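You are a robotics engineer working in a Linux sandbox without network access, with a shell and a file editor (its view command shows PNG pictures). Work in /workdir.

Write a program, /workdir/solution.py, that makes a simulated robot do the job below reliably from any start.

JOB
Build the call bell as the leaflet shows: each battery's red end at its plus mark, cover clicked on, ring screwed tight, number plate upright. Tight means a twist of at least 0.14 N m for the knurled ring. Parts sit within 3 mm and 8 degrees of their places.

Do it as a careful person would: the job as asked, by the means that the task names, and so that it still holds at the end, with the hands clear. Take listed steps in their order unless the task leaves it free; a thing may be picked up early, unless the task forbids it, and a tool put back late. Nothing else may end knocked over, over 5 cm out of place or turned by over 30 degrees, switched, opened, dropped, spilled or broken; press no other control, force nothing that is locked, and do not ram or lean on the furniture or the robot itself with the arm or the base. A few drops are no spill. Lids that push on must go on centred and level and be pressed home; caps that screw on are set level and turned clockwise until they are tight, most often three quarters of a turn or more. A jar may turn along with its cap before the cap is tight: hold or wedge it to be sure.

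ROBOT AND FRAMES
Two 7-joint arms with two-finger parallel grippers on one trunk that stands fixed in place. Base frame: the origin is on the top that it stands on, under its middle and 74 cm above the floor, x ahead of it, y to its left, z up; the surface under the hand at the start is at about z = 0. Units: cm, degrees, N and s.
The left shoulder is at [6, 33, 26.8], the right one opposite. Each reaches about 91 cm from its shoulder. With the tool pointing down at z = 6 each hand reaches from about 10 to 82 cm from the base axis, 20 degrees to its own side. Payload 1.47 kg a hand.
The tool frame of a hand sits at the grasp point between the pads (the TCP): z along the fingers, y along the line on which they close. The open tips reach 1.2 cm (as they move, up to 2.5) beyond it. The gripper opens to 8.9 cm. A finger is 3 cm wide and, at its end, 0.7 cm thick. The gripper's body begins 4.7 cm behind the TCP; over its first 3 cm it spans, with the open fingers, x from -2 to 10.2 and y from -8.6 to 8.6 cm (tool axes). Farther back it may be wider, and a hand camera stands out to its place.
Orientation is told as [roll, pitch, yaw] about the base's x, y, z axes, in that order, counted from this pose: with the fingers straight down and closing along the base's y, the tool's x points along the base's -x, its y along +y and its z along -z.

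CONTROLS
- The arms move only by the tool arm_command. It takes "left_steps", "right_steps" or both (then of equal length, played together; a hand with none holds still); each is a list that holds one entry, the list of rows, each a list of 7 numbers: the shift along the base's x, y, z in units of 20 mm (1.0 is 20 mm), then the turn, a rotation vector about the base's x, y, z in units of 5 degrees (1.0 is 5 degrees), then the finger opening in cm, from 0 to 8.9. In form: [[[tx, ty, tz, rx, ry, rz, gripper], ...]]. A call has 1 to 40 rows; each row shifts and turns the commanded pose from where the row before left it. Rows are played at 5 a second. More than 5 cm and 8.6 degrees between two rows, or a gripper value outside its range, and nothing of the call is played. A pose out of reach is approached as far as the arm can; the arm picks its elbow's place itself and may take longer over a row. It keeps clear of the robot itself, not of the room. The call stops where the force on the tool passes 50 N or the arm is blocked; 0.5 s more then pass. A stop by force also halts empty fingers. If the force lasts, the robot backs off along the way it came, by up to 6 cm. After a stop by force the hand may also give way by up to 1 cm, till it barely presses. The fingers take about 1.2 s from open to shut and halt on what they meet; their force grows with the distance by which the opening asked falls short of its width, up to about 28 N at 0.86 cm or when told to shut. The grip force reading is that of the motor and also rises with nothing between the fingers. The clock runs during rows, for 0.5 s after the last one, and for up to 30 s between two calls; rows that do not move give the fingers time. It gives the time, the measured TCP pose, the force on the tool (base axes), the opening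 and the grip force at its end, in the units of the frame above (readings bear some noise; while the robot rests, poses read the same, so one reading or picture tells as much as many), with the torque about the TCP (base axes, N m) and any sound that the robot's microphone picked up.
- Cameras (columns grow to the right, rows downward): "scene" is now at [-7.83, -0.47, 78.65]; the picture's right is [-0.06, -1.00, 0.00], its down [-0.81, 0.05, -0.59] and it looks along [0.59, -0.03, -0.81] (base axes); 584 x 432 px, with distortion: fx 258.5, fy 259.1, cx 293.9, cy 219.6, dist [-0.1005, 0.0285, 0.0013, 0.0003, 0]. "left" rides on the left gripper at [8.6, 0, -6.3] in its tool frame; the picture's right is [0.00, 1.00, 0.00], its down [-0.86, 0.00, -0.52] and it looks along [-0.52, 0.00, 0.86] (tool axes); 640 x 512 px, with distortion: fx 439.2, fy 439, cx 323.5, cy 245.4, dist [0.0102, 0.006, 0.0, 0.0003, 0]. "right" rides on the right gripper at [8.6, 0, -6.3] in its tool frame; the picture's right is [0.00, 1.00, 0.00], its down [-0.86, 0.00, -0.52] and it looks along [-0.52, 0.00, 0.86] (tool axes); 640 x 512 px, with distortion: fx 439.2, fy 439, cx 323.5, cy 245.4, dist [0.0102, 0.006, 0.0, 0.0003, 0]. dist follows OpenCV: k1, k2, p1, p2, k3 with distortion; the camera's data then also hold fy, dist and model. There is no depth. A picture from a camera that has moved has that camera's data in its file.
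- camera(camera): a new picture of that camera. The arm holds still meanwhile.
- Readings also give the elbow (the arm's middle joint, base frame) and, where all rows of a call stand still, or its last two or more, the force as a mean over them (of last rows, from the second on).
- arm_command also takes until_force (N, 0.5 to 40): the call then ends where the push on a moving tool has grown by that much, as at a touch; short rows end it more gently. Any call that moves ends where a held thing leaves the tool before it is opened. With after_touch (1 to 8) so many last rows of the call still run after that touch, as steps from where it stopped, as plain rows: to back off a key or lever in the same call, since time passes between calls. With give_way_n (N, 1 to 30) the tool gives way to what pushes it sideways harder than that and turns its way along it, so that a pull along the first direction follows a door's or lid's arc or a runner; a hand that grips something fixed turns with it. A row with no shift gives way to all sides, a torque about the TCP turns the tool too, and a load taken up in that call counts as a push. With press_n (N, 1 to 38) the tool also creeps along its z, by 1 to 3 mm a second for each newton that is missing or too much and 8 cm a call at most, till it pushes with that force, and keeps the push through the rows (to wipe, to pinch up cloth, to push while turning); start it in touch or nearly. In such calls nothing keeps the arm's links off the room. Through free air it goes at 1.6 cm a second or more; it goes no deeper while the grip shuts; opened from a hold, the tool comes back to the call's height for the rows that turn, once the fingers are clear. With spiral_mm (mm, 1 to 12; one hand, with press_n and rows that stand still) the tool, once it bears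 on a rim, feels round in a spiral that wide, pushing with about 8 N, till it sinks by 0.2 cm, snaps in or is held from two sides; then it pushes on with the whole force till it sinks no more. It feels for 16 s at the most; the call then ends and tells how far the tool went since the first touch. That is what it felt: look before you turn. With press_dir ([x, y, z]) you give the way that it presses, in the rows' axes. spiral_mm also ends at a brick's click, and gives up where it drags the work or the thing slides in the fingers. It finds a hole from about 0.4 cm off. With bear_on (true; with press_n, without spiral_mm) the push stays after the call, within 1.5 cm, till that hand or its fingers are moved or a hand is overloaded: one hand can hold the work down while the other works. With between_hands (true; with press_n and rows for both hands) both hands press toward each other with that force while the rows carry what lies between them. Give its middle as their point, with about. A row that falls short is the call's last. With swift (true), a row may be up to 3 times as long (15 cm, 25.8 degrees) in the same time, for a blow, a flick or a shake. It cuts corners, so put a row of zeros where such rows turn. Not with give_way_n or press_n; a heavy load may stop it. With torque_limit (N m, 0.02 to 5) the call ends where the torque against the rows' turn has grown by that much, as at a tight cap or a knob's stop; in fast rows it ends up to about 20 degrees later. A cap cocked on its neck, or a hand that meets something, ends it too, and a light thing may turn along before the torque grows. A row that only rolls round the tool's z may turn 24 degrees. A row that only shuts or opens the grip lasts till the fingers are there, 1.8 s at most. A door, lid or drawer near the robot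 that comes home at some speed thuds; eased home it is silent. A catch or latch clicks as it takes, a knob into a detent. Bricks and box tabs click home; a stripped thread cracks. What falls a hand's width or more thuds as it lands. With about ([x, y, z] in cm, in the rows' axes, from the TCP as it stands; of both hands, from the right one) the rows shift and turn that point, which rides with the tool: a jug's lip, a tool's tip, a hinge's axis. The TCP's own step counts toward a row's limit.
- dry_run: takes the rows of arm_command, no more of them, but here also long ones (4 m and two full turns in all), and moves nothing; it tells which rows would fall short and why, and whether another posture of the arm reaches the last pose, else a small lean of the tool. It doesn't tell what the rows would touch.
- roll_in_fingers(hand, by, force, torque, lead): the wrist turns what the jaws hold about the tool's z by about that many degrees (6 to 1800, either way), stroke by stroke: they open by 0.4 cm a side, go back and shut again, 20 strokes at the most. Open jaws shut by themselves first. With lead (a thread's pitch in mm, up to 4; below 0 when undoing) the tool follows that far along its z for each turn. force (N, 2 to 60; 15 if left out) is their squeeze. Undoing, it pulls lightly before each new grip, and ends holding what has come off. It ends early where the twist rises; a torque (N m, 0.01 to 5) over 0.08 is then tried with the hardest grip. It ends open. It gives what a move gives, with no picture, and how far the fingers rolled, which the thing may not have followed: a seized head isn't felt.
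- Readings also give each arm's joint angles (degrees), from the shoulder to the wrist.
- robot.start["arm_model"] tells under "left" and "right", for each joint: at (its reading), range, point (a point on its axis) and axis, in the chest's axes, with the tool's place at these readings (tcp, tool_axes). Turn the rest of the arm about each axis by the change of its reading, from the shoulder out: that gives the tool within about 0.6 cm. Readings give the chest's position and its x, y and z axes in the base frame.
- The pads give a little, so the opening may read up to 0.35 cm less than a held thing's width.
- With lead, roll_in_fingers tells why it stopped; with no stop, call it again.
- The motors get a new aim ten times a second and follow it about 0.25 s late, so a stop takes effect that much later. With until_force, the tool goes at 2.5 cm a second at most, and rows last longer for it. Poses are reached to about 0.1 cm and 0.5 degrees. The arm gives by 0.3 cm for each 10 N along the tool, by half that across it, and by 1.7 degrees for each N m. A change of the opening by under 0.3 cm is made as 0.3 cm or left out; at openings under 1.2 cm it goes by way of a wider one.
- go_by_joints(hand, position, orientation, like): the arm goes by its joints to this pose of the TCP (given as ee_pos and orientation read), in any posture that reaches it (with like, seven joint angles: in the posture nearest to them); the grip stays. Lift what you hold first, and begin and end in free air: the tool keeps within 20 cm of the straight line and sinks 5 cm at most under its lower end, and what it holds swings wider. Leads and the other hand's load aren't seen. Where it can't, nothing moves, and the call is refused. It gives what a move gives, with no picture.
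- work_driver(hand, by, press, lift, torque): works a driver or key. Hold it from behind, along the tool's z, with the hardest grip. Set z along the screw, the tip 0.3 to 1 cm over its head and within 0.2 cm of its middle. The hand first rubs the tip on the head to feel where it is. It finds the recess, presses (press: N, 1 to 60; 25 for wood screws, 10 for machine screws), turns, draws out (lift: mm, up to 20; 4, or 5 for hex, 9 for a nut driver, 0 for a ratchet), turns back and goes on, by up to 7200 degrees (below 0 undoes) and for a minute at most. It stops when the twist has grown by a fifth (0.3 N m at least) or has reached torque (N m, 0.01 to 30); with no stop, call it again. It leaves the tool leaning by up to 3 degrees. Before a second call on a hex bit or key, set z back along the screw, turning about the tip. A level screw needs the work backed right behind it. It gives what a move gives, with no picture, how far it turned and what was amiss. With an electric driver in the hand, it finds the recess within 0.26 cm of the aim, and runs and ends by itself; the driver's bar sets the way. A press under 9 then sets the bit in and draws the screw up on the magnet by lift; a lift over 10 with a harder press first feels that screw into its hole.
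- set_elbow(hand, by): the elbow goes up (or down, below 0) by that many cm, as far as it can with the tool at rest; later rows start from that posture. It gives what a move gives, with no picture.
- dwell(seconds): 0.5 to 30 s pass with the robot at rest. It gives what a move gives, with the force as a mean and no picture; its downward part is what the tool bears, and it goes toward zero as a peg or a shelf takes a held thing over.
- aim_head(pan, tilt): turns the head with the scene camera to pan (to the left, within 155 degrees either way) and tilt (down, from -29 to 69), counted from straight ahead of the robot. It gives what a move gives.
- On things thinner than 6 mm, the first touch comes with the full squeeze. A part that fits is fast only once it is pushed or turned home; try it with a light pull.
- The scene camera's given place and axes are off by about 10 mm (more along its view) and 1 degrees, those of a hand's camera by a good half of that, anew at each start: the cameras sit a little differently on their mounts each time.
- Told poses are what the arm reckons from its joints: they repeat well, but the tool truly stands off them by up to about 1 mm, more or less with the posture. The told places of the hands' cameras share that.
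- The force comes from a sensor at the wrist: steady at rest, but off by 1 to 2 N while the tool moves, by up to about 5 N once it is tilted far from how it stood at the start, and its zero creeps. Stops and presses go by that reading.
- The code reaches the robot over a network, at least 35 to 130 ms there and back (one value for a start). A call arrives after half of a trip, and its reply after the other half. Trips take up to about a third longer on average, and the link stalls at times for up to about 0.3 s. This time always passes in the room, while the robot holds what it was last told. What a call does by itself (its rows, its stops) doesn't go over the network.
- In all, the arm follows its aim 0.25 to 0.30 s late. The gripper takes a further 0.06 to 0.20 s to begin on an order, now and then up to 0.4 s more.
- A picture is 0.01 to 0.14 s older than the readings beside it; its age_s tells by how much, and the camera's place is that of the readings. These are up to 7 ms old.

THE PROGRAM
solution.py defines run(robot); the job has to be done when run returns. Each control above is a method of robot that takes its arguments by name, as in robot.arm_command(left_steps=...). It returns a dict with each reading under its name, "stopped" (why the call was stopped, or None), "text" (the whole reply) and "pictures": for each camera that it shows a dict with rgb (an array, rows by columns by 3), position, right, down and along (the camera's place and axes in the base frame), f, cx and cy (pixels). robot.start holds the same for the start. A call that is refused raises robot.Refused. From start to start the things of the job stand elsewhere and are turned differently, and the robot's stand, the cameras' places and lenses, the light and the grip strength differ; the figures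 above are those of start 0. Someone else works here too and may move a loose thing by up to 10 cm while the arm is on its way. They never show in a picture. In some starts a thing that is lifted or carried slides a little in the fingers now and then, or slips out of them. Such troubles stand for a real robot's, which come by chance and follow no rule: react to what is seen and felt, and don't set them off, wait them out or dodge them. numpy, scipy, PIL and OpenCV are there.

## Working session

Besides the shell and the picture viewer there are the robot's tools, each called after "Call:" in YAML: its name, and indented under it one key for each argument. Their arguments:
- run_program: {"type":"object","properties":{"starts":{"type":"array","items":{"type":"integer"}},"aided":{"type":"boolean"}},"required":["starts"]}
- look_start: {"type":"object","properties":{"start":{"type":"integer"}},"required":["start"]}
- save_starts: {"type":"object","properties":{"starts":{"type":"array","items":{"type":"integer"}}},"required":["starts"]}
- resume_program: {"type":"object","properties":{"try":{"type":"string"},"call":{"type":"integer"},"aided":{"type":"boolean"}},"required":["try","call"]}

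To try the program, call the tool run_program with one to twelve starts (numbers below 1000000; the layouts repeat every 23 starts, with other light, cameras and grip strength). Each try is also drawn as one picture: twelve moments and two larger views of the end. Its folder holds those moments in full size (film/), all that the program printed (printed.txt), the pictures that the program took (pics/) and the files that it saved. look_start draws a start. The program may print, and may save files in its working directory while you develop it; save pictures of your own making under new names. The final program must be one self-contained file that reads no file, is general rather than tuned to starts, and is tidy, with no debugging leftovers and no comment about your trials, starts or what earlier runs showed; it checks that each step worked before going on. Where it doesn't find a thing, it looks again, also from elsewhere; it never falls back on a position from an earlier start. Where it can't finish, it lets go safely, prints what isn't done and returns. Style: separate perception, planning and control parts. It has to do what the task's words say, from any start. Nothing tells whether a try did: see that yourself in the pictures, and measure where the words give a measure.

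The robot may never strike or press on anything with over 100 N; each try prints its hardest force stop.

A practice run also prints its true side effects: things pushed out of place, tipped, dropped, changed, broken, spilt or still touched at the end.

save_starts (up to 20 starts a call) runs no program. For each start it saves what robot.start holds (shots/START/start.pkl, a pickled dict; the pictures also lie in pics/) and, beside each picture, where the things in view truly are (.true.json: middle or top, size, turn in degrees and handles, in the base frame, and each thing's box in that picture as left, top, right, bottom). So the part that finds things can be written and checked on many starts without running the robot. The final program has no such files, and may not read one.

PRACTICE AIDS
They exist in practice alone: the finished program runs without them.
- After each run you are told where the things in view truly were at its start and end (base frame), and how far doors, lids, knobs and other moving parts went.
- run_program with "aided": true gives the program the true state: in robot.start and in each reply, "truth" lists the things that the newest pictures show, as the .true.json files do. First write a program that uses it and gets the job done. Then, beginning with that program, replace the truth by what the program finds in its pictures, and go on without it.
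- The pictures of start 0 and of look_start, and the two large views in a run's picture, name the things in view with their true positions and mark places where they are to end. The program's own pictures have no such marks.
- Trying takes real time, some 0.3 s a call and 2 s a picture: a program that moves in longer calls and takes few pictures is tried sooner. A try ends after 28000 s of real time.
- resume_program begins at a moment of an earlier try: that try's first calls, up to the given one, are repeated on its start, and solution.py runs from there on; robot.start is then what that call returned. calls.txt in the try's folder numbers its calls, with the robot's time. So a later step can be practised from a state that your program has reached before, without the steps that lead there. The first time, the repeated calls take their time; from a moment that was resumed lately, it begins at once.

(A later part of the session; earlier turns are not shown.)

```bash
cd /workdir && cat src/d_planning.py src/e_control.py
```

```text
# ======================================================================================
# Planning: grips and seats
# ======================================================================================

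DOWN = turn(x=180)
PICK_LIFT, PICK_BACK = 2.8, 3.2
LEANS = {0: 0, 12: 0.7, -12: 1.2, 24: 1.6, -24: 2.6, 35: 2.8, 46: 4.0, 55: 5.5}
CORNER_LEANS = {25: 0, 34: 0.8, 17: 1, 44: 2, -25: 1.5, -17: 2, 0: 4}


def holds(headings, leans, slides=(0.0,), skews=(0,), extra=0.0):
    """Ways to take hold: the hand's heading, lean, slide along the part and skew, and how awkward that is."""
    return [(heading, lean, slide, skew, cost + 2 * abs(slide) + abs(skew) / 5 + extra)
            for heading in headings for lean, cost in leans.items() for slide in slides for skew in skews]


class Handling:
    """How a kind of part is held and put in.

    tips is the height of the fingertips above its bottom, entry the height above its seat at which it may
    first touch, enough the one at which it may be let go, push the most force with which the fingers put it in.
    """

    def __init__(self, tips, entry, enough, push, ways):
        self.tips, self.entry, self.enough, self.push, self.ways = tips, entry, enough, push, ways


ALL_ROUND = range(0, 360, 15)
HANDLING = {
    "battery": Handling(0.14, 1.0, 0.75, 18, holds((0, 180), CORNER_LEANS, (0, -0.5, 0.5, -1.1, 1.1, -1.7, 1.7))
                        + holds((90, 270), LEANS, extra=2.0) + holds((90, 270), {0: 0}, (-1, 1), extra=2.0)
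                        + holds((0, 180), {34: 1, 44: 2, -25: 2}, (0, -1.1, 1.1), (-22, 22))),
    "cover": Handling(0.6, 1.7, 0.9, 18, holds((0, 90, 180, 270), LEANS, (0, -1, 1))),
    "module": Handling(0.8, 0.6, 0.35, 12, holds(ALL_ROUND, LEANS)),
    "button": Handling(0.45, 0.4, 0.3, 0, holds(ALL_ROUND, LEANS)),
    "ring": Handling(0.75, 2.6, 0.35, 9, holds(ALL_ROUND, LEANS)),
    "plate": Handling(3.6, 1.0, 0.35, 16, holds((0, 180), LEANS)),
}


def hand_pose(position, heading, pitch=0.0):
    """Fingers down with the camera towards heading; pitch leans the fingers to the camera's side."""
    return standing(*position, heading) @ turn(y=-pitch) @ DOWN


def rest_pose(arm):
    """Where a hand waits: high up and out to its own side."""
    side = np.sign(arm.chain.shoulder[1])
    return hand_pose((19, 60 * side, 42), 90 * side)


def fingertip_pose(pitch, opening, past):
    """The tool pose whose lowest fingertip corners are at height zero, so far past the z axis."""
    side = 1 if pitch >= 0 else -1
    return hand_pose((-side * past, 0, 0), 0, pitch) @ shift(side * PAD_HALF, 0, -tip_depth(opening))


class Grip:
    """A way to hold a part: grasp is the tool's pose in the part's frame, hold the part's in the tool's afterwards.

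    They differ by the skew, which the fingers take out as they close. The fingers come down wide and let go loose.
    """

    def __init__(self, part, heading=0, pitch=0, slide=0.0, skew=0, cost=0.0):
        tips = HANDLING[part.kind].tips
        gripped = np.concatenate([solid.corners() for solid in part.shape.solids if solid.corners()[:, 2].max() > tips])
        self.width = round(2 * np.abs(gripped @ turn(z=heading)[:3, 1]).max() + 0.06, 1)
        self.wide = self.width + (0.9 if part.kind == "battery" else 1.4) + abs(skew) / 20
        self.loose = max(self.width + 0.55, 1.9)
        past = min(PAD_HALF * np.cos(np.radians(pitch)), 0.22 / np.tan(np.radians(max(abs(pitch), 1))))
        spot, hand = turn(z=heading) @ shift(slide, 0, tips), fingertip_pose(pitch, self.width, past)
        self.grasp, self.hold, self.cost = spot @ turn(z=skew) @ hand, inverse(spot @ hand), cost


def alike(part, frame):
    """All the poses in which a part looks as it does in the given one."""
    yaws = range(0, 360, 15) if part.shape.axis == 2 else (0, 180) if part.kind == "cover" else (0,)
    return [frame @ turn(z=yaw) for yaw in yaws]


def seats(plus_ways):
    """Where the parts belong on the foot; the ring's seat is the start of its thread."""
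    return {"battery": [standing(bay, HOLDER[1], 1.7, 90 * way) for bay, way in zip(BAYS, plus_ways)],
            "cover": [shift(*HOLDER, FLOOR)], "module": [shift(*COLLAR, FLOOR)], "button": [shift(*COLLAR, 3.0)],
            "ring": [shift(*COLLAR, 1.9)], "plate": [shift(*SLOT, FLOOR)]}


def misfit(part, frame):
    """How far a part is from a pose: sideways, in height, and in degrees."""
    offset = part.middle - part.at(frame).middle
    axis = part.shape.axis
    if axis is not None:
        angle = angle_between(part.frame[:3, axis], frame[:3, axis])
    else:
        angle = min(np.linalg.norm(difference(part.frame, each)[1]) for each in alike(part, frame))
    return np.linalg.norm(offset[:2]), offset[2], angle


# ======================================================================================
# Planning: postures and ways
# ======================================================================================

Pick = namedtuple("Pick", "cost arm grip joints")


def by_cost(picks):
    return sorted((pick for pick in picks if pick.cost < np.inf), key=lambda pick: pick.cost)


def effort(joints, start):
    """About how many seconds the way from start to each posture takes, with a charge on odd postures."""
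    return np.abs(joints - start).max(-1) / 55 + np.abs(joints[..., 2]) / 40 + np.abs(joints[..., 4]) / 70


class Planner:
    """Finds postures and ways that keep clear of all that is known."""

    def __init__(self, world, arms):
        self.world, self.arms = world, arms

    def gaps(self, points, skip=()):
        """The distance from each point to the table or the nearest thing on it."""
        gaps = points[..., 2].copy()
        for thing in self.world.besides(*skip):
            margin = 1.0 if thing.kind == "leaflet" else 0.0
            near = np.linalg.norm(points - thing.middle, axis=-1) - thing.shape.reach - margin < np.minimum(gaps, 12)
            gaps[near] = np.minimum(gaps[near], thing.distance(points[near]) - margin)
        if self.world.cloth is not None:
            low = gaps > points[..., 2] - 20
            gaps[low] = np.minimum(gaps[low], self.world.cloth.query(points[low], distance_upper_bound=12)[0])
        return gaps

    def robot_gaps(self, arm, points):
        """The distance from each point to the mast, the arms' columns and the other arm at its rest."""
        solids = MAST + [solid for each in self.arms for solid in each.chain.column]
        gaps = np.min([solid.distance(points) for solid in solids], axis=0)
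        for other in self.arms:
            if other is not arm:
                centres, radii = other.chain.spheres(other.rest)
                hand = apply(other.chain.forward(other.rest)[0][0], [(0, 0, -9), (8, 0, -8), (0, 0, -1)])
                for centre, radius in zip(np.r_[centres[0], hand], np.r_[radii, 9, 4, 7]):
                    gaps = np.minimum(gaps, np.linalg.norm(points - centre, axis=-1) - radius)
        return gaps

    def room(self, arm, joints, points, skip):
        """The room left in each posture around the arm and these points, which ride with its tool."""
        hand = apply(arm.chain.forward(joints)[0], points)
        centres, radii = arm.chain.spheres(joints)
        upper_arm = np.linalg.norm(hand[:, ::4, None] - centres[:, None, :2], axis=-1) - radii[:2]
        own = np.min([self.robot_gaps(arm, hand).min(1) - 1.0, upper_arm.min((1, 2)),
                      (self.robot_gaps(arm, centres[:, 3:]) - radii[3:]).min(1) + 1.0], axis=0)
        around_hand = np.minimum(self.gaps(hand, skip), hand[..., 2] - self.world.unseen).min(1)
        return np.min([around_hand, (self.gaps(centres, skip) - radii).min(1), 6 * own], axis=0)

    def travel_room(self, arm, joints):
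        """The room left in each posture around the arm as it is, with its load."""
        points = list(gripper_points(round(arm.opening, 1)))
        if arm.load is not None:
            points.append(apply(arm.hold, arm.load.shape.skin[::2]))
        return self.room(arm, joints, np.concatenate(points), [arm.load])

    def detours(self, arm, ends):
        """Postures by which a way may lead: drawn back from either end, and high ones with either end's wrist."""
        postures = []
        for joints in ends:
            tool = arm.chain.forward(joints)[0][0]
            ways = (UP, -tool[:3, 2], unit(UP + unit((45, 0, 0) - tool[:3, 3] * (1, 1, 0))))
            tools = [pose(length * way) @ tool for way in ways for length in (4, 9, 17, 27)]
            found, reached = arm.chain.solve(np.array(tools), joints)
            postures += list(found[reached & (np.abs(found[:, 6] - joints[6]) < 90)])
            for first, second, fourth in grid((ends[0][0], ends[1][0], 0), (-25, 5), (85, 120)):
                postures.append([first, second, joints[2] / 2, fourth, *joints[4:]])
        return postures

    def route(self, arm, goal):
        """Postures that lead to the goal by the shortest clear way, or None."""
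        ends = np.array([arm.joints, goal])
        end_places, end_rooms = arm.chain.forward(ends)[0][:, :3, 3], self.travel_room(arm, ends)

        def clear(postures):
            away = np.linalg.norm(arm.chain.forward(postures)[0][:, None, :3, 3] - end_places, axis=2)
            return self.travel_room(arm, postures) >= np.minimum(3.5, (end_rooms - 0.3 + 0.2 * away).min(1))

        @lru_cache(None)
        def open_leg(a, b):
            path = np.linspace(stops[a], stops[b], int(np.abs(stops[b] - stops[a]).max() / 3) + 3)
            return clear(path[::4]).all() and clear(path).all()

        stops = ends
        if open_leg(0, 1):
            return self.in_short_legs(arm, ends)
        detours = np.array(self.detours(arm, ends))
        stops = np.r_[ends, detours[clear(detours)]]
        lengths = np.linalg.norm((stops[:, None] - stops) * (1, 1, 1, 1, 0.6, 0.6, 0.3), axis=2) + 20
        for _ in range(150):
            before, path = dijkstra(lengths, indices=0, return_predecessors=True)[1], [1]
            if before[1] < 0:
                break
            while path[0]:
                path.insert(0, int(before[path[0]]))
            blocked = next((leg for leg in zip(path, path[1:]) if not open_leg(*leg)), None)
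            if blocked is None:
                return self.in_short_legs(arm, stops[path])
            lengths[blocked] = lengths[blocked[::-1]] = np.inf
        return None

    def in_short_legs(self, arm, stops):
        """The stops after the first, with more between them wherever the tool would swing wide."""
        result = []
        for a, b in zip(stops, stops[1:]):
            places = arm.chain.forward(np.linspace(a, b, 9))[0][:, :3, 3]
            swing = np.linalg.norm(places - np.linspace(places[0], places[-1], 9), axis=1).max()
            sink = places[[0, -1], 2].min() - places[:, 2].min()
            result += self.in_short_legs(arm, [a, (a + b) / 2, b]) if swing > 15 or sink > 3.5 else [b]
        return result

    def viewpoints(self, arm, target, distances, earlier=(), tilts=(0, 16, 31, 44)):
        """Postures from which the hand camera sees the target, best first; near ones and new sights are preferred."""
        aim = unit(np.array([0, -0.08 if arm.load is None else -0.3, 1.0]))
        tools = []
        for heading, tilt, distance in grid(np.arange(0, 360, 15), tilts, distances):
            tool = hand_pose((0, 0, 0), heading, 31 - tilt)
            camera = tool @ CAMERA_MOUNT
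            tools.append(pose(target - distance * camera[:3, :3] @ aim - camera[:3, 3]) @ tool)
        joints, reached = arm.chain.postures(np.array(tools))
        joints, cameras = joints[reached], np.array(tools)[reached] @ CAMERA_MOUNT
        if not len(joints):
            return []
        sights = target - cameras[:, :3, 3]
        lengths = np.linalg.norm(sights, axis=1)
        cost = effort(joints, arm.joints) + 0.4 * lengths
        for eye in earlier:
            cost += 0.2 * np.maximum(0, 42 - angle_between(sights, target - eye))
        rays = cameras[:, None, :3, 3] + np.linspace(0, 1 - 5 / lengths, 14).T[..., None] * sights[:, None]
        cost += 20 * (self.gaps(rays, [arm.load]).min(1) < 1.0)
        clear = self.travel_room(arm, joints) > 2.5
        return list(joints[clear][np.argsort(cost[clear])])

    def approaches(self, arm, tools, lift, openings, skip, back=0.0, slack=0.0):
        """For each tool pose, the posture that stands off it by lift and back, and its cost.

        The cost is infinite where there is no room, though the fingers may lack as much as slack.
        """
        tools = np.array(tools)
        low, reached = arm.chain.postures(tools)
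        high, also = arm.chain.solve(pose(lift) @ tools @ shift(z=-back), low)
        usable = reached & also & (np.abs(high - low).max(1) < 60)
        costs = np.full(len(tools), np.inf)
        if usable.any():
            tools, low = tools[usable], low[usable]
            fingers, body = gripper_points(max(openings))
            fingers = np.concatenate([fingers] + [fingertip_points(opening) for opening in openings])
            fingers = apply(tools, fingers)
            near = np.minimum(self.gaps(fingers, skip).min(1), self.robot_gaps(arm, fingers[:, ::7]).min(1) - 0.6)
            far = np.minimum(self.room(arm, low, body, skip), self.room(arm, high[usable], body, skip))
            cost = 0.25 * effort(high[usable], arm.joints) + 4 * np.abs(tools[:, 2, 1]) + 1.5 * (np.abs(low[:, 4]) > 90)
            cost += np.maximum(0, 65 - low[:, 3]) / 15 + np.maximum(0, np.abs(low[:, 6]) - 150) / 15
            cost += 5 * np.maximum(0, 0.4 - near) + 0.6 * np.maximum(0, 3 - far)
            costs[usable] = np.where((near > 0.03 - slack) & (far > 0.5 - slack), cost, np.inf)
        return high, costs

    def placing(self, arm, part, grip, goals):
        """The cheapest of the goals for a part in that grip: its cost, the goal and the posture above it.

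        A part that is in the hand already counts as it truly sits there, and may be let go a little above the goal.
        """
        hold, slack = (arm.hold, 0.2) if arm.load is part else (grip.hold, 0.0)
        tools, lift = shift(z=slack) @ np.array(goals) @ inverse(hold), (HANDLING[part.kind].entry + 2.5) * UP
        postures, costs = self.approaches(arm, tools, lift, (grip.width, grip.loose), [part], slack=slack)
        best = int(np.argmin(costs))
        return costs[best], goals[best], postures[best]

    def pickings(self, arm, part):
        """The ways in which the arm can take a part, best first."""
        ways, picks = [Grip(part, *way) for way in HANDLING[part.kind].ways], []
        for openings in {(grip.width, grip.wide) for grip in ways}:
            group = [grip for grip in ways if (grip.width, grip.wide) == openings]
            tools = [part.frame @ grip.grasp for grip in group]
            postures, costs = self.approaches(arm, tools, PICK_LIFT * part.frame[:3, 2], openings, [part], PICK_BACK)
            picks += [Pick(cost + grip.cost, arm, grip, joints) for cost, grip, joints in zip(costs, group, postures)]
        return by_cost(picks)

    def transfers(self, arms, part, goals, asides):
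        """The picks after which a part can go to one of the goals, or at least aside, best first.

        The first of the arms is preferred.
        """
        plans = []
        for pick in by_cost(pick._replace(cost=pick.cost + 2.0 * (arm is not arms[0]))
                            for arm in arms for pick in self.pickings(arm, part))[:50]:
            if len(plans) > 3 and pick.cost + 0.5 > plans[3].cost:
                break
            cost = self.placing(pick.arm, part, pick.grip, goals)[0]
            if cost > 6 and asides:
                cost = min(cost, 6 + self.placing(pick.arm, part, pick.grip, asides)[0])
            plans = by_cost(plans + [pick._replace(cost=pick.cost + cost)])
        return plans

    def free_places(self, part, foot):
        """Poses in which a part can lie on the bare table near the foot, with room around it."""
        spots = foot.middle * (1, 1, 0) + grid(np.arange(-27, 28, 3), np.arange(-27, 28, 3), [0])
        spots = spots[(spots[:, 0] > 12) & (spots[:, 0] < 70) & (np.abs(spots[:, 1]) < 32)]
        gaps = np.min([thing.distance(spots + UP) for thing in self.world.besides(part)], axis=0)
        if self.world.cloth is not None:
            gaps = np.minimum(gaps, self.world.cloth.query(spots)[0])
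        gaps = np.minimum(gaps, self.robot_gaps(None, spots + 10 * UP) - 6)
        ranks = np.linalg.norm(spots - foot.middle, axis=1) + 4 * np.maximum(0, 8 - gaps)
        spots = spots[gaps > part.shape.reach + 1][np.argsort(ranks[gaps > part.shape.reach + 1])[:6]]
        return [standing(*spot, yaw_of(foot.frame) + yaw) for spot in spots for yaw in range(0, 360, 45)]

    def presses(self, arm, point, skip):
        """Tool poses that put the shut fingertips on a point, each with the posture above it, best first."""
        options = [(heading, pitch) for heading in range(0, 360, 15) for pitch in (0, 15, 30)]
        tools = [standing(*point, heading) @ fingertip_pose(pitch, 0.0, 0.0 if pitch else PAD_HALF) for heading, pitch in options]
        postures, costs = self.approaches(arm, shift(z=0.3) @ np.array(tools), 3 * UP, (0.0,), skip)
        costs += np.array(options)[:, 1] / 5
        return [(tools[k], postures[k]) for k in np.argsort(costs) if costs[k] < np.inf]

    def stroke(self, arm, ring, grip, opening):
        """The longest clockwise turn that the arm can give the ring: its angle, first tool pose and the posture above."""
        tools = [ring.frame @ turn(z=-heading) @ inverse(grip.hold) for heading in range(0, 360, 15)]
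        postures, costs = self.approaches(arm, tools, 4 * UP, (grip.width, opening), [ring])
        smooth = (np.abs(np.roll(postures, -1, 0) - postures).max(1) < 40) & (costs < np.inf) & (np.roll(costs, -1) < np.inf)
        lengths = [int(np.argmin(np.r_[np.roll(smooth, -k)[:14], False])) for k in range(24)]
        first = max(range(24), key=lambda k: lengths[k] - 0.1 * min(np.roll(costs, -k)[:lengths[k] + 1].max(), 9))
        return 15 * lengths[first], tools[first], postures[first]


# ======================================================================================
# Control
# ======================================================================================

STILL = np.zeros(6)
GIVE = 0.05  # cm by which the arm yields to each newton
DOWNWARD = [0.0, 0.0, -1.0]


class Link:
    """The line to the robot; it keeps the newest readings and what the microphone has picked up."""

    def __init__(self, robot):
        self.robot, self.readings = robot, robot.start
        self.heard = ""

    def call(self, name, **arguments):
        try:
            reply = getattr(self.robot, name)(**arguments)
        except self.robot.Refused as refusal:
            raise NoWay(f"{name} was refused: {refusal}") from None
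        if "left_ee_pos" in reply:
            self.readings = reply
        self.heard += " ".join(line for line in reply["text"].splitlines() if line.startswith("heard"))
        return reply


class Arm:
    """One arm with its gripper, and what that holds."""

    FLIP = turn(y=180)

    def __init__(self, link, hand):
        self.link, self.hand = link, hand
        self.chain = Chain(link.robot.start, hand)
        self.rest = self.joints
        self.order = WIDE_OPEN
        self.load = self.grip = self.hold = None
        self.slid = False

    def read(self, name):
        return np.array(self.link.readings[f"{self.hand}_{name}"], float)

    @property
    def tool(self):
        axes = Rotation.from_euler("xyz", self.read("orientation"), degrees=True).as_matrix()
        return pose(self.read("ee_pos"), axes) @ self.FLIP

    @property
    def joints(self):
        return self.read("joint angles")

    @property
    def opening(self):
        return float(self.read("grip_width"))

    def holds(self, width):
        """Whether the fingers have halted on something of that width."""
        return max(width - 0.65, 0.12) < self.opening < width + 0.35

    def unload(self):
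        """Gives up the load, and returns it."""
        part, self.load = self.load, None
        part.imprint = None
        return part

    def track_load(self):
        """Keeps the load's pose with the tool's, and notices when it has gone."""
        if self.load is not None:
            self.load.frame = self.tool @ self.hold
            if not self.holds(self.grip.width):
                part = self.unload()
                part.frame = standing(*part.frame[:2, 3], 0, yaw_of(part.frame))
                raise Trouble(f"the {part.kind} slipped out of the fingers")

    def play(self, steps, **options):
        """Plays rows of shifts and turns; tells why they were stopped, or None."""
        rows = [[*(step[:3] / 2).tolist(), *(step[3:] / 5).tolist(), float(self.order)] for step in np.array(steps, float)]
        for first in range(0, len(rows), 40):
            stopped = self.link.call("arm_command", **{f"{self.hand}_steps": [rows[first:first + 40]]}, **options)["stopped"]
            self.track_load()
            if stopped:
                return stopped
        return None

    def line(self, goal, speed=10.0, **options):
        """Moves the tool straight to the goal at about speed cm a second."""
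        offset, spin = difference(goal, self.tool)
        count = int(np.ceil(max(np.linalg.norm(offset) * 5 / speed, np.linalg.norm(spin) / 5, 1)))
        return self.play([np.r_[offset, spin] / count] * count + [STILL], **options)

    def rise(self, height, speed=6.0):
        return self.line(shift(z=height) @ self.tool, speed)

    def settle(self, goal):
        """Moves to the goal in free air and corrects what is left."""
        for _ in range(3):
            offset, spin = difference(goal, self.tool)
            if np.linalg.norm(offset * (1, 1, 0.4)) < 0.06 and np.linalg.norm(spin) < 0.6:
                break
            if self.line(goal, 3.0, until_force=12):
                raise Trouble(f"the {self.hand} hand met something on its way")

    def feel(self, goal, speed=0.6, force=4.5):
        """Moves slowly towards the goal till something is touched; tells how far above the goal the tool ends."""
        self.line(goal, speed, until_force=force)
        return self.tool[2, 3] - goal[2, 3]

    def press(self, force):
        """Pushes down ever harder, up to that force."""
        self.line(shift(z=-1.5 * GIVE * force - 1.0) @ self.tool, 0.8, until_force=force)

    def wiggle_in(self, force):
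        """Feels round for the way in, pushes down with that force and eases off; tells how low the tool came."""
        idle = self.read("ft_force")[2]
        self.play([STILL] * 10, press_n=force, press_dir=DOWNWARD, spiral_mm=2.5)
        height = self.tool[2, 3]
        self.play([np.r_[GIVE * np.clip(self.read("ft_force")[2] - idle - 2, 0, 50) * UP, 0, 0, 0] / 2] * 2)
        return height

    def open(self, opening):
        self.order = min(opening, WIDE_OPEN)
        if abs(self.opening - self.order) > 0.1:
            self.play([STILL] * 2)

    def go(self, joints):
        """Goes to a posture by the joints or, where that is refused, along the same way by rows."""
        tool = self.chain.forward(joints)[0][0]
        angles = Rotation.from_matrix((tool @ self.FLIP)[:3, :3]).as_euler("xyz", degrees=True)
        try:
            stopped = self.link.call("go_by_joints", hand=self.hand, position=tool[:3, 3].tolist(),
                                     orientation=angles.tolist(), like=np.asarray(joints).tolist())["stopped"]
            self.track_load()
        except NoWay:
            way = self.chain.forward(np.linspace(self.joints, joints, int(np.abs(joints - self.joints).sum() / 7) + 9))[0]
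            steps = np.array([np.r_[difference(b, a)] for a, b in zip(way, way[1:])])
            steps = np.repeat(steps / 2, 2, axis=0) if np.linalg.norm(steps[:, :3], axis=1).max() > 4.5 else steps
            stopped = self.play([*steps, STILL])
        if stopped:
            raise Trouble(f"the {self.hand} arm was stopped: {stopped}")
        if np.linalg.norm(self.tool[:3, 3] - tool[:3, 3]) > 1.5:
            raise NoWay(f"the {self.hand} arm fell short")


class Mover:
    """Takes one arm at a time through free air; the other one waits at its rest."""

    def __init__(self, planner):
        self.planner, self.arms = planner, planner.arms
        self.active = self.arms[0]

    def clear_view(self):
        """Lifts both hands and takes them to rests at the sides."""
        for arm in self.arms:
            arm.rise(max(0.0, 38 - arm.tool[2, 3]), 12)
            arm.rest = arm.joints
        for arm in reversed(self.arms):
            self.follow(arm, arm.chain.postures(rest_pose(arm)[None])[0])
            arm.rest = arm.joints

    def follow(self, arm, postures):
        """Goes to the first of the postures to which there is a clear way; tells which one that was."""
        for index, joints in enumerate(postures[:6]):
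            stops = self.planner.route(arm, joints)
            if stops is not None:
                try:
                    for stop in stops:
                        arm.go(stop)
                    return index
                except NoWay:
                    continue
        raise NoWay(f"there is no clear way for the {arm.hand} arm")

    def park(self):
        if np.abs(self.active.joints - self.active.rest).max() > 10:
            self.follow(self.active, [self.active.rest])

    def travel(self, arm, postures):
        if arm is not self.active and len(postures):
            self.park()
            self.active = arm
        return self.follow(arm, postures)

    def by_turns(self):
        """The arms, the working one first."""
        return sorted(self.arms, key=lambda arm: arm is not self.active)
```

```bash
cd /workdir && cat src/g_job.py dev.py lg.py tr.py lab.py ed.py
```

```text
# ======================================================================================
# The job: building the bell
# ======================================================================================

STEPS = ("battery", "battery", "cover", "module", "button", "ring", "plate")
TIGHT_RING = shift(*COLLAR, 1.5)
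TWIST = 0.24


class Builder:
    """Fits the parts one after the other, and checks each."""

    def __init__(self, robot):
        self.link, self.world = Link(robot), World()
        self.planner = Planner(self.world, [Arm(self.link, "left"), Arm(self.link, "right")])
        self.mover = Mover(self.planner)
        self.scout = Scout(self.link, self.mover)
        self.foot = self.scout.foot
        self.seats, self.todo, self.restaged = {}, list(STEPS), set()

    def build(self):
        self.seats = seats(self.scout.survey())
        while self.todo:
            part = self.world.first(self.todo[0])
            if part is None:
                raise Trouble(f"no {self.todo[0]} was found")
            self.scout.mount(part, self.fit(part))
            self.todo.pop(0)

    def fit(self, part):
        """Brings a part to its seat and makes it fast there, over again where that fails; returns the seat."""
        failures = 0
        for _ in range(12):
            arm = self.mover.active
            try:
                if arm.load is None:
                    self.scout.locate(part, self.seats[part.kind])
                    seat = self.seat_under(part)
                    if seat is not None:
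                        return self.fasten(part, seat)
                    arm, failures, self.link.heard = self.pick(part), 0, ""
                if failures >= (1 if arm.slid else 3) or not self.put(arm):
                    self.set_aside(arm)
                    failures = 0
            except Trouble as trouble:
                print(f"{part.kind}: {trouble}")
                failures += 1
        raise Trouble(f"the {part.kind} could not be fitted")

    def goals(self, part):
        return [goal for seat in self.seats[part.kind] for goal in alike(part, self.foot.frame @ seat)]

    def seat_under(self, part):
        """The seat in which the part sits, or on which it only needs to be pressed home; else None."""
        for seat in self.seats[part.kind]:
            side, height, angle = misfit(part, self.foot.frame @ seat)
            print("   misfit %.2f %.2f %.1f" % (side, height, angle))  # DEV
            limits = {"battery": (0.4, 1.1, 16), "cover": (0.3, 1.0, 8), "button": (0.16, 0.2, 7), "ring": (0.25, 0.3, 5)}
            if all(np.array([side, height, angle]) < limits.get(part.kind, (0.22, 0.2, 6))) and height > -0.6:
                return seat
        return None

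    def pick(self, part):
        """Takes a part with the arm and the grip that suit it best; returns the arm."""
        plans = self.planner.transfers(self.mover.by_turns(), part, self.goals(part), self.planner.free_places(part, self.foot))
        print("plans", [(p.arm.hand, round(p.cost, 1), p.grip.cost) for p in plans[:4]])  # DEV
        for _, arm, grip, joints in plans[:6]:
            try:
                self.scout.prepare(arm)
                arm.open(grip.wide)
                self.mover.travel(arm, [joints])
                break
            except NoWay:
                continue
        else:
            raise Trouble("there is no way to get hold of it")
        self.scout.check_part(arm, part)
        grasp, lift = part.frame @ grip.grasp, part.frame[:3, 2]
        above = pose(PICK_LIFT * lift) @ grasp
        try:
            arm.settle(above)
            if arm.feel(grasp, 1.5, 5) > 0.25:
                raise Trouble("the fingers met something on the way down")
            arm.open(0.0)
            if not arm.holds(grip.width):
                raise Trouble("the fingers did not close on it")
        except Trouble:
            arm.open(grip.wide)
            arm.line(above, 6)
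            raise
        offset = apply(inverse(arm.tool), grasp[:3, 3]) * (1, 0, 1)
        arm.load, arm.grip, arm.hold = part, grip, pose(offset) @ grip.hold
        self.scout.note_load(arm)
        arm.line(above, 5)
        return arm

    def put(self, arm):
        """Brings the load to its seat; tells whether its grip would do for that."""
        part = arm.load
        cost, goal, joints = self.planner.placing(arm, part, arm.grip, self.goals(part))
        print("   placing %.1f" % cost)  # DEV
        if cost > (7 if part.kind != "plate" and part not in self.restaged else 99):
            return False
        seat, entry = inverse(self.foot.frame) @ goal, HANDLING[part.kind].entry
        self.mover.travel(arm, [joints])
        for height in (entry + 0.5, entry + 0.3):
            self.scout.check_foot(arm, self.scout.check_load(arm))
            goal = self.foot.frame @ seat @ inverse(arm.hold)
            arm.settle(pose(goal[:3, 3] * (1, 1, 0) + UP * max(arm.tool[2, 3], goal[2, 3] + height), goal[:3, :3]))
            arm.settle(shift(z=height) @ goal)
        self.insert(arm, goal)
        self.let_go(arm)
        return True

    def insert(self, arm, goal):
        """Lowers the load into its seat, feeling for the way in where it catches."""
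        handling = HANDLING[arm.load.kind]
        height = arm.feel(shift(z=-1.0) @ goal) - 1.0
        print("   first touch %.2f" % height)  # DEV
        if height > 0.2 and handling.push:
            height = arm.wiggle_in(handling.push) - goal[2, 3]
            print("   after spiral %.2f" % height)  # DEV
        if not -0.45 < height < handling.enough:
            arm.line(shift(z=handling.entry + 2.5) @ goal, 5)
            raise Trouble("it did not go into its seat")

    def let_go(self, arm):
        part = arm.unload()
        arm.open(arm.grip.loose)
        arm.rise(part.shape.top - HANDLING[part.kind].tips + 2.0)

    def set_aside(self, arm):
        """Puts the load down on a free place; the plate, which would fall over, is only stood there to square it."""
        part = arm.load
        cost, goal, joints = self.planner.placing(arm, part, arm.grip, self.planner.free_places(part, self.foot))
        if cost == np.inf:
            raise Trouble("there is no free place for it")
        self.mover.travel(arm, [joints])
        self.restaged.add(part)
        goal = goal @ inverse(arm.hold)
        if arm.feel(shift(z=1.5) @ goal, 2.5) < 0.2:
            arm.feel(shift(z=-1.5) @ goal, 0.8)
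        if part.kind != "plate":
            return self.let_go(arm)
        arm.press(14)
        arm.hold = inverse(arm.tool) @ standing(*part.frame[:2, 3], 0, yaw_of(part.frame))
        self.scout.note_load(arm, 0.8)
        arm.rise(3.0)

    def set_down(self, arm):
        """Puts the load down on whatever is right below it."""
        arm.feel(shift(z=-arm.load.frame[2, 3] - 0.6) @ arm.tool, 2.0)
        self.let_go(arm)

    def fasten(self, part, seat):
        """Does what a part needs once it is on its seat; returns the seat in which it ends."""
        if part.kind == "ring":
            self.tighten(part)
            return TIGHT_RING
        if part.kind in ("battery", "cover"):
            self.press_home(part, seat)
        self.seats[part.kind] = [other for other in self.seats[part.kind] if other is not seat]
        return seat

    def press_home(self, part, seat):
        """Presses on the middle of a part with the shut fingertips, and checks that it is down."""
        arm = self.mover.active
        top = apply(self.foot.frame @ seat, part.shape.top * UP)
        presses = self.planner.presses(arm, top, [part])
        arm.open(0.0)
        tool = presses[self.mover.travel(arm, [joints for _, joints in presses])][0]
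        arm.settle(shift(z=1.5) @ tool)
        print("   touch %.2f" % (arm.feel(shift(z=-0.3) @ tool) - 0.3))  # DEV
        arm.press(30)
        if part.kind == "cover" and "snap" not in self.link.heard:
            arm.press(40)
        print("   pressed %.2f" % (arm.tool[2, 3] - tool[2, 3]), self.link.heard)  # DEV
        arm.line(shift(z=3) @ tool, 4)
        arm.open(5.0)
        self.scout.locate(part, [])
        side, height, angle = misfit(part, self.foot.frame @ seat)
        print("   misfit %.2f %.2f %.1f" % (side, height, angle))  # DEV
        if side > 0.25 or height > 0.2 or angle > 6:
            raise Trouble("it is not home yet")

    def tighten(self, ring):
        """Screws the ring down, stroke by stroke, till the twist shows that it is tight."""
        grip = Grip(ring)
        opening, turned = grip.width + 0.75, 0
        for _ in range(14):
            ring.frame = self.foot.frame @ shift(*COLLAR, max(1.9 - 0.4 * turned / 800, 1.7))
            plans = [(*self.planner.stroke(arm, ring, grip, opening), arm) for arm in self.mover.by_turns()]
            angle, tool, joints, arm = max(plans, key=lambda plan: plan[0] + 120 * (plan[3] is self.mover.active))
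            if angle < 45:
                raise Trouble("no hand has room to turn it")
            self.scout.prepare(arm)
            arm.open(opening)
            grasp = inverse(self.foot.frame) @ tool
            self.mover.travel(arm, [joints])
            self.scout.check_foot(arm, self.scout.snap(arm))
            tool = self.foot.frame @ grasp
            arm.settle(shift(z=2.0) @ tool)
            try:
                if arm.feel(tool, 1.5, 5) > 0.3:
                    raise Trouble("the fingers met something on the way down")
                arm.open(0.0)
                if not arm.holds(grip.width):
                    raise Trouble("the fingers did not close on it")
                idle = arm.read("moment")[2]
                stopped = arm.play([(0, 0, 0, 0, 0, -6)] * (angle // 6), press_n=9, torque_limit=TWIST)
                twist = arm.read("moment")[2] - idle
            finally:
                arm.open(opening)
                arm.rise(4.0)
            turned += angle
            print("   stroke", angle, turned, "twist %.2f" % twist, stopped)  # DEV
            if stopped:
                return
        raise Trouble("it does not get tight")

    def finish(self):
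        """Lets go of what is still held and takes the hands clear."""
        arm = self.mover.active
        for step in (self.set_aside, self.set_down):
            with suppress(Trouble):
                if arm.load is not None:
                    step(arm)
        with suppress(Trouble):
            self.mover.park()


def run(robot):
    builder = Builder(robot)
    try:
        builder.build()
        print("The call bell is built.")
    except Trouble as trouble:
        print(f"Not done: {', '.join(builder.todo)} ({trouble})")
    builder.finish()


# ---- development wrapper (not part of the final program) ----
import pickle as _pickle, time as _time
np.set_printoptions(precision=2, suppress=True, linewidth=200)
import builtins as _b
_log = None; _P = []
def print(*a, **k):
    global _log
    if _log is None: _log = open('log.txt', 'w', buffering=1)
    _b.print(*a, file=_log)
    if str(a[0]).startswith(('Not done', 'The call bell')): _b.print(*a)
class _Proxy:
    def __init__(s, robot):
        s._r = robot; s.start = robot.start; s.Refused = robot.Refused; s.last = robot.start; s.n = 0; s.calls = 0; s.tag = ''; s.cpu = _time.process_time()
    def __getattr__(s, name):
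        def call(**k):
            s.calls += 1
            cpu = _time.process_time() - s.cpu
            try:
                o = getattr(s._r, name)(**k)
            except s.Refused as e:
                print('   #%d %s REFUSED %s' % (s.calls, name, str(e)[:200]), np.array(k.get('position', [0])), np.array(k.get('like', [0]))); raise
            if 'left_ee_pos' in o: s.last = o
            if name == 'camera':
                s.truth = o.get('truth'); s.n += 1; c = k['camera']; p = dict(o['pictures'][c])
                cv2.imwrite('v%03d.png' % s.n, p.pop('rgb')[:, :, ::-1])
                _pickle.dump(dict(camera=c, picture=p, truth=o.get('truth'), tag=s.tag, last={a: b for a, b in s.last.items() if a not in ('pictures', 'truth', 'arm_model')}), open('v%03d.pkl' % s.n, 'wb'))
                print('   #%d picture %d %s cpu %.1f' % (s.calls, s.n, c, cpu))
            elif name in ('arm_command', 'go_by_joints'):
                h = k.get('hand') or ('left' if 'left_steps' in k else 'right')
                extra = [l[:230].replace('the force on the tool changed by as much as was asked; the commanded pose now lies on the row\'s line, as far along as the tool go','TOUCH') for l in o['text'].split('\n') if not l.startswith(('left_', 'right_', 'clock', 'chest', 'head')) and 'joints allow' not in l and not l.startswith('stops so far')]
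                opts = {a: b for a, b in k.items() if a not in ('left_steps', 'right_steps', 'hand', 'position', 'orientation', 'like')}
                print('   #%d t%.0f cpu%.1f %s %s' % (s.calls, o['clock'], cpu, name[:2], h[0]), o[h + '_ee_pos'], o[h + '_orientation'], 'F', o[h + '_ft_force'], 'Mz', o[h + '_moment'][2], 'w', o[h + '_grip_width'],
                      *(['q', np.round(o[h + '_joint angles']).astype(int).tolist(), 'dq', int(np.abs(np.array(o[h + '_joint angles']) - k['like']).max())] if 'like' in k else []), opts or '', extra or '')
            s.cpu = _time.process_time()
            return o
        return call
_run = run
def run(robot):
    _pickle.dump({a: b for a, b in robot.start.items() if a != 'pictures'}, open('start.pkl', 'wb'))
    try:
        _P.append(_Proxy(robot)); _run(_P[0])
    except Exception:
        import traceback; print(traceback.format_exc()); raise
_transfers = Planner.transfers
def _dump(self, arms, part, goals, asides):
    link = arms[0].link; w = self.world
    _pickle.dump(dict(things=[(t.kind, t.frame) for t in w.things], part=w.things.index(part), cloth=None if w.cloth is None else w.cloth.data, goals=goals,
                      rests=[a.rest for a in self.arms], last={a: b for a, b in link.readings.items() if a not in ('pictures', 'truth', 'arm_model')}), open('state%03d.pkl' % link.robot.calls, 'wb'))
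    return _transfers(self, arms, part, goals, asides)
Planner.transfers = _dump
_fit_load, _imprint = fit_load, take_imprint
_loads = []
def _note(tag, part, view, before):
    _loads.append(dict(tag=tag, kind=part.kind, n=_P[0].n, before=before, after=part.frame, error=view.camera.error, imprint=part.imprint)); _pickle.dump(_loads, open('loads.pkl', 'wb'))
def fit_load(part, view):
    before = part.frame; r = _fit_load(part, view); _note('fit', part, view, before); _truth(part); return r
def take_imprint(part, view, *a):
    before = part.frame; _imprint(part, view, *a); _note('imprint', part, view, before); _truth(part)
_NAMES = {'bell battery': 'battery', 'battery cover': 'cover', 'radio module': 'module', 'bell button': 'button', 'knurled ring': 'ring', 'table number plate': 'plate'}
def _truth(part):
    c = [np.array(t['centre']) - part.middle for t in _P[0].truth or [] if _NAMES.get(t['name']) == part.kind]
    if c: print('      true-est', min(c, key=np.linalg.norm))
import sys,re,glob
# lg.py run [mode] [from] [to]: mode s = only the program's prints, a = all
r=glob.glob('runs/'+sys.argv[1])[0]; mode=sys.argv[2] if len(sys.argv)>2 else 's'
a,b=(int(sys.argv[3]),int(sys.argv[4])) if len(sys.argv)>4 else (0,1e9); n=0; pic=0
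for l in open(r+'/log.txt'):
    m=re.match(r'\s+#(\d+)',l)
    if m: n=int(m.group(1))
    p=re.search(r'picture (\d+)',l)
    if p: pic=int(p.group(1))
    if not a<=n<=b: continue
    l=re.sub(r'\[ +','[',re.sub(r' +',' ',l.rstrip())).replace(' ]',']')
    l=re.sub(r"\[?[\"'](left|right) joints allow[^\]]*\][\"'],? ?\]?",'',l)
    l=re.sub(r"'stops so far[^']*',? ?",'',l).replace('np.float64','').replace(' []','')
    if not m: print('%d/p%d'%(n,pic),l[:330])
    elif mode=='a' or 'REFUSED' in l or re.search(r"\[['\"]",l) and 'TOUCH' not in l: print(l[:420])
import sys,re,glob
# tr.py runprefix : only troubles and key events
for r in sorted(glob.glob('runs/'+sys.argv[1]+'*')):
    n=pic=0; out=[]; last=None
    for l in open(r+'/log.txt'):
        m=re.match(r'\s+#(\d+)',l)
        if m: n=int(m.group(1))
        p=re.search(r'picture (\d+)',l)
        if p: pic=int(p.group(1))
        l=l.strip(); t=None
        if re.match(r'(battery|cover|module|button|ring|plate): ',l): t=l[:60]
        elif 'REFUSED' in l: t='REFUSED'
        elif m and re.search(r'heard: (?!snap)|left the|passed|blocked|fell short|short',l): t=re.sub(r".*?\['",'',l)[:110]
        elif l.startswith(('Traceback','Not done')): t=l[:80]
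        elif l.startswith('stroke') and 'None' not in l: t=' '.join(l.split()[:5])
        if t and t==last: out[-1]+='*'
        elif t: out.append('%d/p%d %s'%(n,pic,t))
        if t: last=t
    print(r[5:],n,'calls:',' | '.join(out))
import sys,time
from data import *
from mont import mont
_src=''.join(open(f).read() for f in sorted(glob.glob('src/*.py')))
exec(compile(_src,'ALL','exec')); open('ALL','w').write(_src)
np.set_printoptions(precision=2,suppress=True,linewidth=200)
exec(open('collect.py').read().split('def run')[0])
def tool_of(l,h): return pose(l[h+'_ee_pos'],Rotation.from_euler('xyz',l[h+'_orientation'],degrees=True).as_matrix())@turn(y=180)
def session(run):
    D=load(run); cams={}; V=[]; T=[]; st=pickle.load(open(run+'/start.pkl','rb')); ch={h:Chain(st,h) for h in('left','right')}
    for d in D:
        c=d['camera']; l=d['last']
        cams.setdefault(c,Camera(None if c=='scene' else inverse(tool_of(l,c))@told_pose(d['picture']))); v=View(cams[c],d['picture'],l.get(c+'_grip_width')); v.robot_bodies=[b for h in ch for b in ch[h].bodies(np.array(l[h+'_joint angles']))[:1 if h==c else None]]+[m.corners() for m in MAST]; v.tag=d['tag']; v.name=c; v.file=d['file']; v.last=l; V.append(v)
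        for t in d['truth'] or []:
            if not any(u['name']==t['name'] and np.linalg.norm(np.subtract(u['centre'],t['centre']))<1 for u in T): T.append(t)
    return cams,V,T
def draw(view,things,others=(),box=None,zoom=2,gamma=.7,size=None):
    im=cv2.imread(view.file); 
    if box is None:
        c=view.project(things[0].middle); r=size or int(things[0].shape.reach*view.focal[0]/np.linalg.norm(things[0].middle-view.eye)*1.2); box=(int(c[0]-r),int(c[1]-r),2*r,2*r); zoom=zoom*190/(2*r)
    M=np.array([[zoom,0,(.5-box[0])*zoom-.5],[0,zoom,(.5-box[1])*zoom-.5]])
    im=cv2.warpAffine((255*(im/255.)**gamma).astype(np.uint8),M,(int(box[2]*zoom),int(box[3]*zoom)),flags=cv2.INTER_CUBIC)
    for t in things:
        P,_=outline(t,view,[o for o in list(others)+list(things) if o is not t])
        for u in view.project(apply(t.frame,P))@M[:,:2].T+M[:,2]: cv2.circle(im,tuple(int(x*16) for x in u),16,(255,255,0),-1,cv2.LINE_AA,4)
    return im
import sys
def ed(f,*pairs):
    f='src/'+f if not f.startswith('/') else f
    s=open(f).read()
    for a,b in zip(pairs[::2],pairs[1::2]):
        if s.count(a)!=1: print('!!',s.count(a),f,a[:70]); continue
        s=s.replace(a,b)
    open(f,'w').write(s)
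```

```bash
cd /workdir && python tr.py 021 | cut -c1-900; ls runs/021_start9 | head -30; cat tp.py t2.py t4.py t5.py data.py
```

```text
021_start0 465 calls: 233/p61 ring: the ring has slid in the fingers | 246/p64 ring: the ring is no longer where it was | 261/p69 ring: the ring has slid in the fingers* | 399/p99 stroke 210 840 twist -0.20 | 414/p104 plate: the plate has slid in the fingers
021_start1 390 calls: 39/p14 stopped (left hand): the held thing left the tool; the commanded pose is now the measured one'] | 39/p14 battery: the battery slipped out of the fingers | 52/p18 stopped (left hand): the held thing left the tool; the commanded pose is now the measured one'] | 52/p18 battery: the battery slipped out of the fingers | 356/p95 stroke 210 840 twist -0.25
021_start11 158 calls: 38/p14 stopped (left hand): the held thing left the tool; the commanded pose is now the measured one'] | 38/p14 battery: the battery slipped out of the fingers | 46/p18 battery: there is no way to get hold of it**** | 113/p40 stopped in row 4 (left hand): the held thing left the tool; the commanded pose is now the measured one'] | 113/p40 battery: the battery slipped out of the fingers | 117/p42 battery: there is no way to get hold of it********** | 157/p62 Not done: battery, cover, module, button, ring, plate (the battery could not be 
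021_start14 509 calls: 40/p14 battery: there is no clear way for the left arm** | 42/p14 REFUSED* | 103/p26 right hand out of reach, approached as far as the arm can: row 13 (row 13: the arm would meet the other arm; s | 113/p30 REFUSED | 114/p30 right hand out of reach, approached as far as the arm can: row 3 (row 3: the arm would meet the other arm; sho | 115/p30 REFUSED | 116/p30 right hand out of reach, approached as far as the arm can: row 1 (row 1: the arm would meet the other arm; sho | 117/p30 REFUSED | 118/p30 right hand out of reach, approached as far as the arm can: row 1 (row 1: the arm would meet the other arm; sho | 119/p30 REFUSED | 120/p30 right hand out of reach, approached as far as the arm can: row 1 (row 1: the arm would meet the other arm; sho | 121/p30 REFUSED** | 127/p30 right hand out of reach, approached as far as the arm can: row 1 (row 1: the arm would meet the
021_start16 252 calls: 85/p27 REFUSED | 86/p27 right hand out of reach, approached as far as the arm can: row 37 (row 37: the arm would meet the other arm; s | 87/p27 REFUSED | 88/p27 right hand out of reach, approached as far as the arm can: row 6 (row 6: the arm would meet the other arm; sho | 91/p28 right hand out of reach, approached as far as the arm can: row 1 (row 1: the arm would meet the other arm; sho** | 94/p28 the right forearm leant on something, up to 33 N', 'stopped in row 1 (right hand): the arm was blocked (forear | 95/p28 right hand out of reach, approached as far as the arm can: row 2 (row 2: the arm would meet the other arm; sho | 95/p28 battery: the fingers met something on the way down | 99/p29 REFUSED | 100/p29 right hand out of reach, approached as far as the arm can: row 5 (row 5: the arm would meet the other arm; sho | 101/p29 REFUSED | 102/p29 right hand out of
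021_start2 407 calls: 89/p28 REFUSED | 90/p28 left hand out of reach, approached as far as the arm can: row 17 (row 17: the arm would meet the other arm; sh | 202/p54 REFUSED** | 251/p64 button: it did not go into its seat** | 310/p79 ring: the fingers did not close on it | 375/p93 stroke 210 840 twist -0.23
021_start5 492 calls: 31/p11 REFUSED | 32/p11 left hand out of reach, approached as far as the arm can: row 17 (row 17: the arm would meet the other arm; sh | 33/p11 left hand out of reach, approached as far as the arm can: row 1 (row 1: the arm would meet the other arm; shor | 34/p11 REFUSED | 35/p11 left hand out of reach, approached as far as the arm can: row 1 (row 1: the arm would meet the other arm; shor | 36/p11 REFUSED | 37/p11 left hand out of reach, approached as far as the arm can: row 1 (row 1: the arm would meet the other arm; shor | 38/p11 REFUSED | 39/p11 left hand out of reach, approached as far as the arm can: row 1 (row 1: the arm would meet the other arm; shor | 40/p11 REFUSED | 41/p11 left hand out of reach, approached as far as the arm can: row 1 (row 1: the arm would meet the other arm; shor | 42/p11 REFUSED | 43/p11 battery: there is no clear way for the left arm |
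021_start8 320 calls: 273/p69 stroke 165 825 twist -0.23 | 295/p75 plate: the plate has slid in the fingers
021_start9 42 calls: 39/p14 battery: there is no clear way for the left arm*********** | 39/p14 Not done: battery, battery, cover, module, button, ring, plate (the battery coul
calls.txt
film.png
loads.pkl
log.txt
printed.txt
solution.py
start.pkl
state029.pkl
v001.pkl
v001.png
v002.pkl
v002.png
v003.pkl
v003.png
v004.pkl
v004.png
v005.pkl
v005.png
v006.pkl
v006.png
v007.pkl
v007.png
v008.pkl
v008.png
v009.pkl
v009.png
v010.pkl
v010.png
v011.pkl
v011.png
from lab import *
import json
class Fake:
    def __init__(s,st): s.start=st
def setq(link,arm,q):
    f=arm.chain.forward(q)[0][0]; r=link.readings=dict(link.readings)
    r[arm.hand+'_joint angles']=q; r[arm.hand+'_ee_pos']=f[:3,3]; r[arm.hand+'_orientation']=Rotation.from_matrix((f@arm.FLIP)[:3,:3]).as_euler('xyz',degrees=True)
def truth_of(s):
    T=[]
    fs=[json.load(open(f))['things'] for k in (s,s+23) for f in glob.glob(f'shots/{k}/pics/*.true.json')]
    for r in RUNS:
        if int(r.split('start')[1])%23==s: fs+=[pickle.load(open(f,'rb'))['truth'] or [] for f in sorted(glob.glob(r+'/v*.pkl'))]
    for t in sum(fs,[]):
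        if 'centre' in t and not any(u['name']==t['name'] and np.linalg.norm(np.subtract(u['centre'],t['centre']))<1.5 for u in T): T.append(t)
    return T
if __name__=='__main__':
  for s in map(int,sys.argv[1:]):
    st=pickle.load(open(f'shots/{s}/start.pkl','rb')); link=Link(Fake(st)); arms=[Arm(link,h) for h in('left','right')]
    T=truth_of(s); w=from_truth(T); w.unseen=0; P=Planner(w,arms); t0=time.time()
    for a in arms:
        sd=np.sign(a.chain.shoulder[1]); a.rest=a.chain.postures(rest_pose(a)[None])[0][0]; setq(link,a,a.rest)
    foot=w.first('foot')
    if foot is None: print(s,'no foot'); continue
    S=seats([1,-1]); fitted=[]; line='%2d foot %s '%(s,foot.middle[:2].round())
    for k in STEPS:
        p=w.first(k)
        if p is None: line+='|%s -'%k[:3]; continue
        if p.frame[2,3]%1>.15 and p.frame[2,3]%1<.85 or k!='plate' and p.frame[2,3]<0: p.frame[2,3]=1
        goals=[g for x in S[k] for g in alike(p,foot.frame@x)]
        r=[P.transfer(a,p,goals) for a in arms]; b=int(r[1][0]<r[0][0]-2)
        line+='|%s %.1f/%.1f'%(k[:3],r[0][0],r[1][0])
        seat=S[k][0]
        if r[b][1]:
            g=r[b][1]; c,goal,q=P.placing(arms[b],p,g,goals); line+=' p%.0f'%angle_between(g.hold[:3,2],-UP)
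            seat=min(S[k],key=lambda x:np.linalg.norm((foot.frame@x-goal)[:3,3]))
        else: line+=' pick %s'%[len(P.pickings(a,p)) for a in arms]
        S[k]=[x for x in S[k] if x is not seat]; p.frame=foot.frame@seat
        if k=='ring': line+=' stroke %s'%[P.stroke(a,p,Grip(p),6.45)[0] for a in arms]
        if k in('cover','battery'): line+=' n%d'%len(P.presses(arms[b],apply(p.frame,p.shape.corners[:,2].max()*UP),[p]))
        w.things.remove(p); fitted.append((p.shape,seat)); foot.shape=foot_shape(fitted)
    print(line,'%.0fs'%(time.time()-t0),flush=True)
from tp import *
for s in map(int,sys.argv[1:]):
    st=pickle.load(open(f'shots/{s}/start.pkl','rb')); link=Link(Fake(st)); arms=[Arm(link,h) for h in('left','right')]
    T=truth_of(s); w=from_truth(T); w.unseen=0; P=Planner(w,arms); t0=time.time()
    for a in arms: a.rest=a.chain.postures(rest_pose(a)[None])[0][0]; setq(link,a,a.rest)
    foot=w.first('foot'); S=seats([1,-1])
    for p in w.all('battery'):
        if abs(p.frame[2,3]-.8)<.05: p.frame[2,3]=1
        if p.middle[0]>21: continue
        line='%d %s'%(s,p.middle[:2].round())
        for c,a,g,q in P.transfers(arms,p,[foot.frame@x for x in S['battery']],P.free_places(p,foot))[:3]:
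            line+=' | %s %.1f w%.1f p%.0f c%.1f %s r%s'%(a.hand[0],c,g.wide,angle_between(g.hold[:3,2],-UP),g.cost,'FLIP' if abs(q[4])>80 else '',len(P.route(a,q) or []))
        print(line,'%.0fs'%(time.time()-t0),flush=True)
from lab import *
import re
rows=[]
for r in sorted(glob.glob('runs/019_*')):
    st=pickle.load(open(r+'/start.pkl','rb')); ch={h[0]:Chain(st,h) for h in('left','right')}; q={h[0]:np.array(st[h+'_joint angles']) for h in('left','right')}; seen=set()
    for l in open(r+'/log.txt'):
        m=re.search(r'#(\d+) .* go (.) .* q (\[.*?\]) dq (\d+)',l); ok=True
        if m: h=m.group(2); g=np.array(eval(m.group(3)),float); dq=int(m.group(4))
        elif 'REFUSED' in l:
            m=re.search(r'#(\d+) .*\[(.*)\] \[(.*)\]',l); g=np.array(m.group(3).split(),float); p=np.array(m.group(2).split(),float); ok=False; dq=0
            h=min('lr',key=lambda h:np.linalg.norm(ch[h].forward(g)[0][0][:3,3]-p))
            if tuple(g.round()) in seen: continue
            seen.add(tuple(g.round()))
        else: continue
        path=np.linspace(q[h],g,25); c,rad=ch[h].spheres(path); gap=np.min([s.distance(c) for s in MAST],0)-rad
        pl=ch[h].forward(path)[0][:,:3,3]; swing=np.linalg.norm(pl-np.linspace(pl[0],pl[-1],25),axis=1).max()
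        if not ok or gap.min()<7 or dq>8: print(r[9:],m.group(1),h,'ok ' if ok else 'REF','gap from %.1f min %.1f end %.1f'%(gap[0].min(),gap.min(),gap[-1].min()),'sph',gap.min(0).argmin(),'dq',dq,'sw %.0f'%swing,q[h].astype(int).tolist(),g.astype(int).tolist())
        if ok: q[h]=g
from lab import *
r='runs/021_start16'; st=pickle.load(open(r+'/start.pkl','rb')); ch={h:Chain(st,h) for h in('left','right')}
d=pickle.load(open(r+'/v028.pkl','rb'))['last']
print(d['left_joint angles'],d['right_joint angles'],d['left_elbow'],d['right_elbow'])
S={h:ch[h].spheres(np.array(d[h+'_joint angles'])) for h in ch}
for h in S: print(h,S[h][0][0].round().tolist())
D=np.linalg.norm(S['left'][0][0][:,None]-S['right'][0][0],axis=2)-S['left'][1][:,None]-S['right'][1]; print(D.min(),np.unravel_index(D.argmin(),D.shape))
print('mast',(np.min([s.distance(S['right'][0][0]) for s in MAST],0)-S['right'][1]).round(1))
import glob,pickle,cv2,numpy as np
RUNS=sorted(glob.glob('runs/015_*')+glob.glob('runs/016_*'),key=lambda r:int(r.split('start')[1]))
def load(run):
    out=[]
    for f in sorted(glob.glob(run+'/v*.pkl')):
        d=pickle.load(open(f,'rb')); d['file']=f[:-4]+'.png'; d['picture']['rgb']=cv2.imread(d['file'])[:,:,::-1].copy(); out.append(d)
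    return out
```

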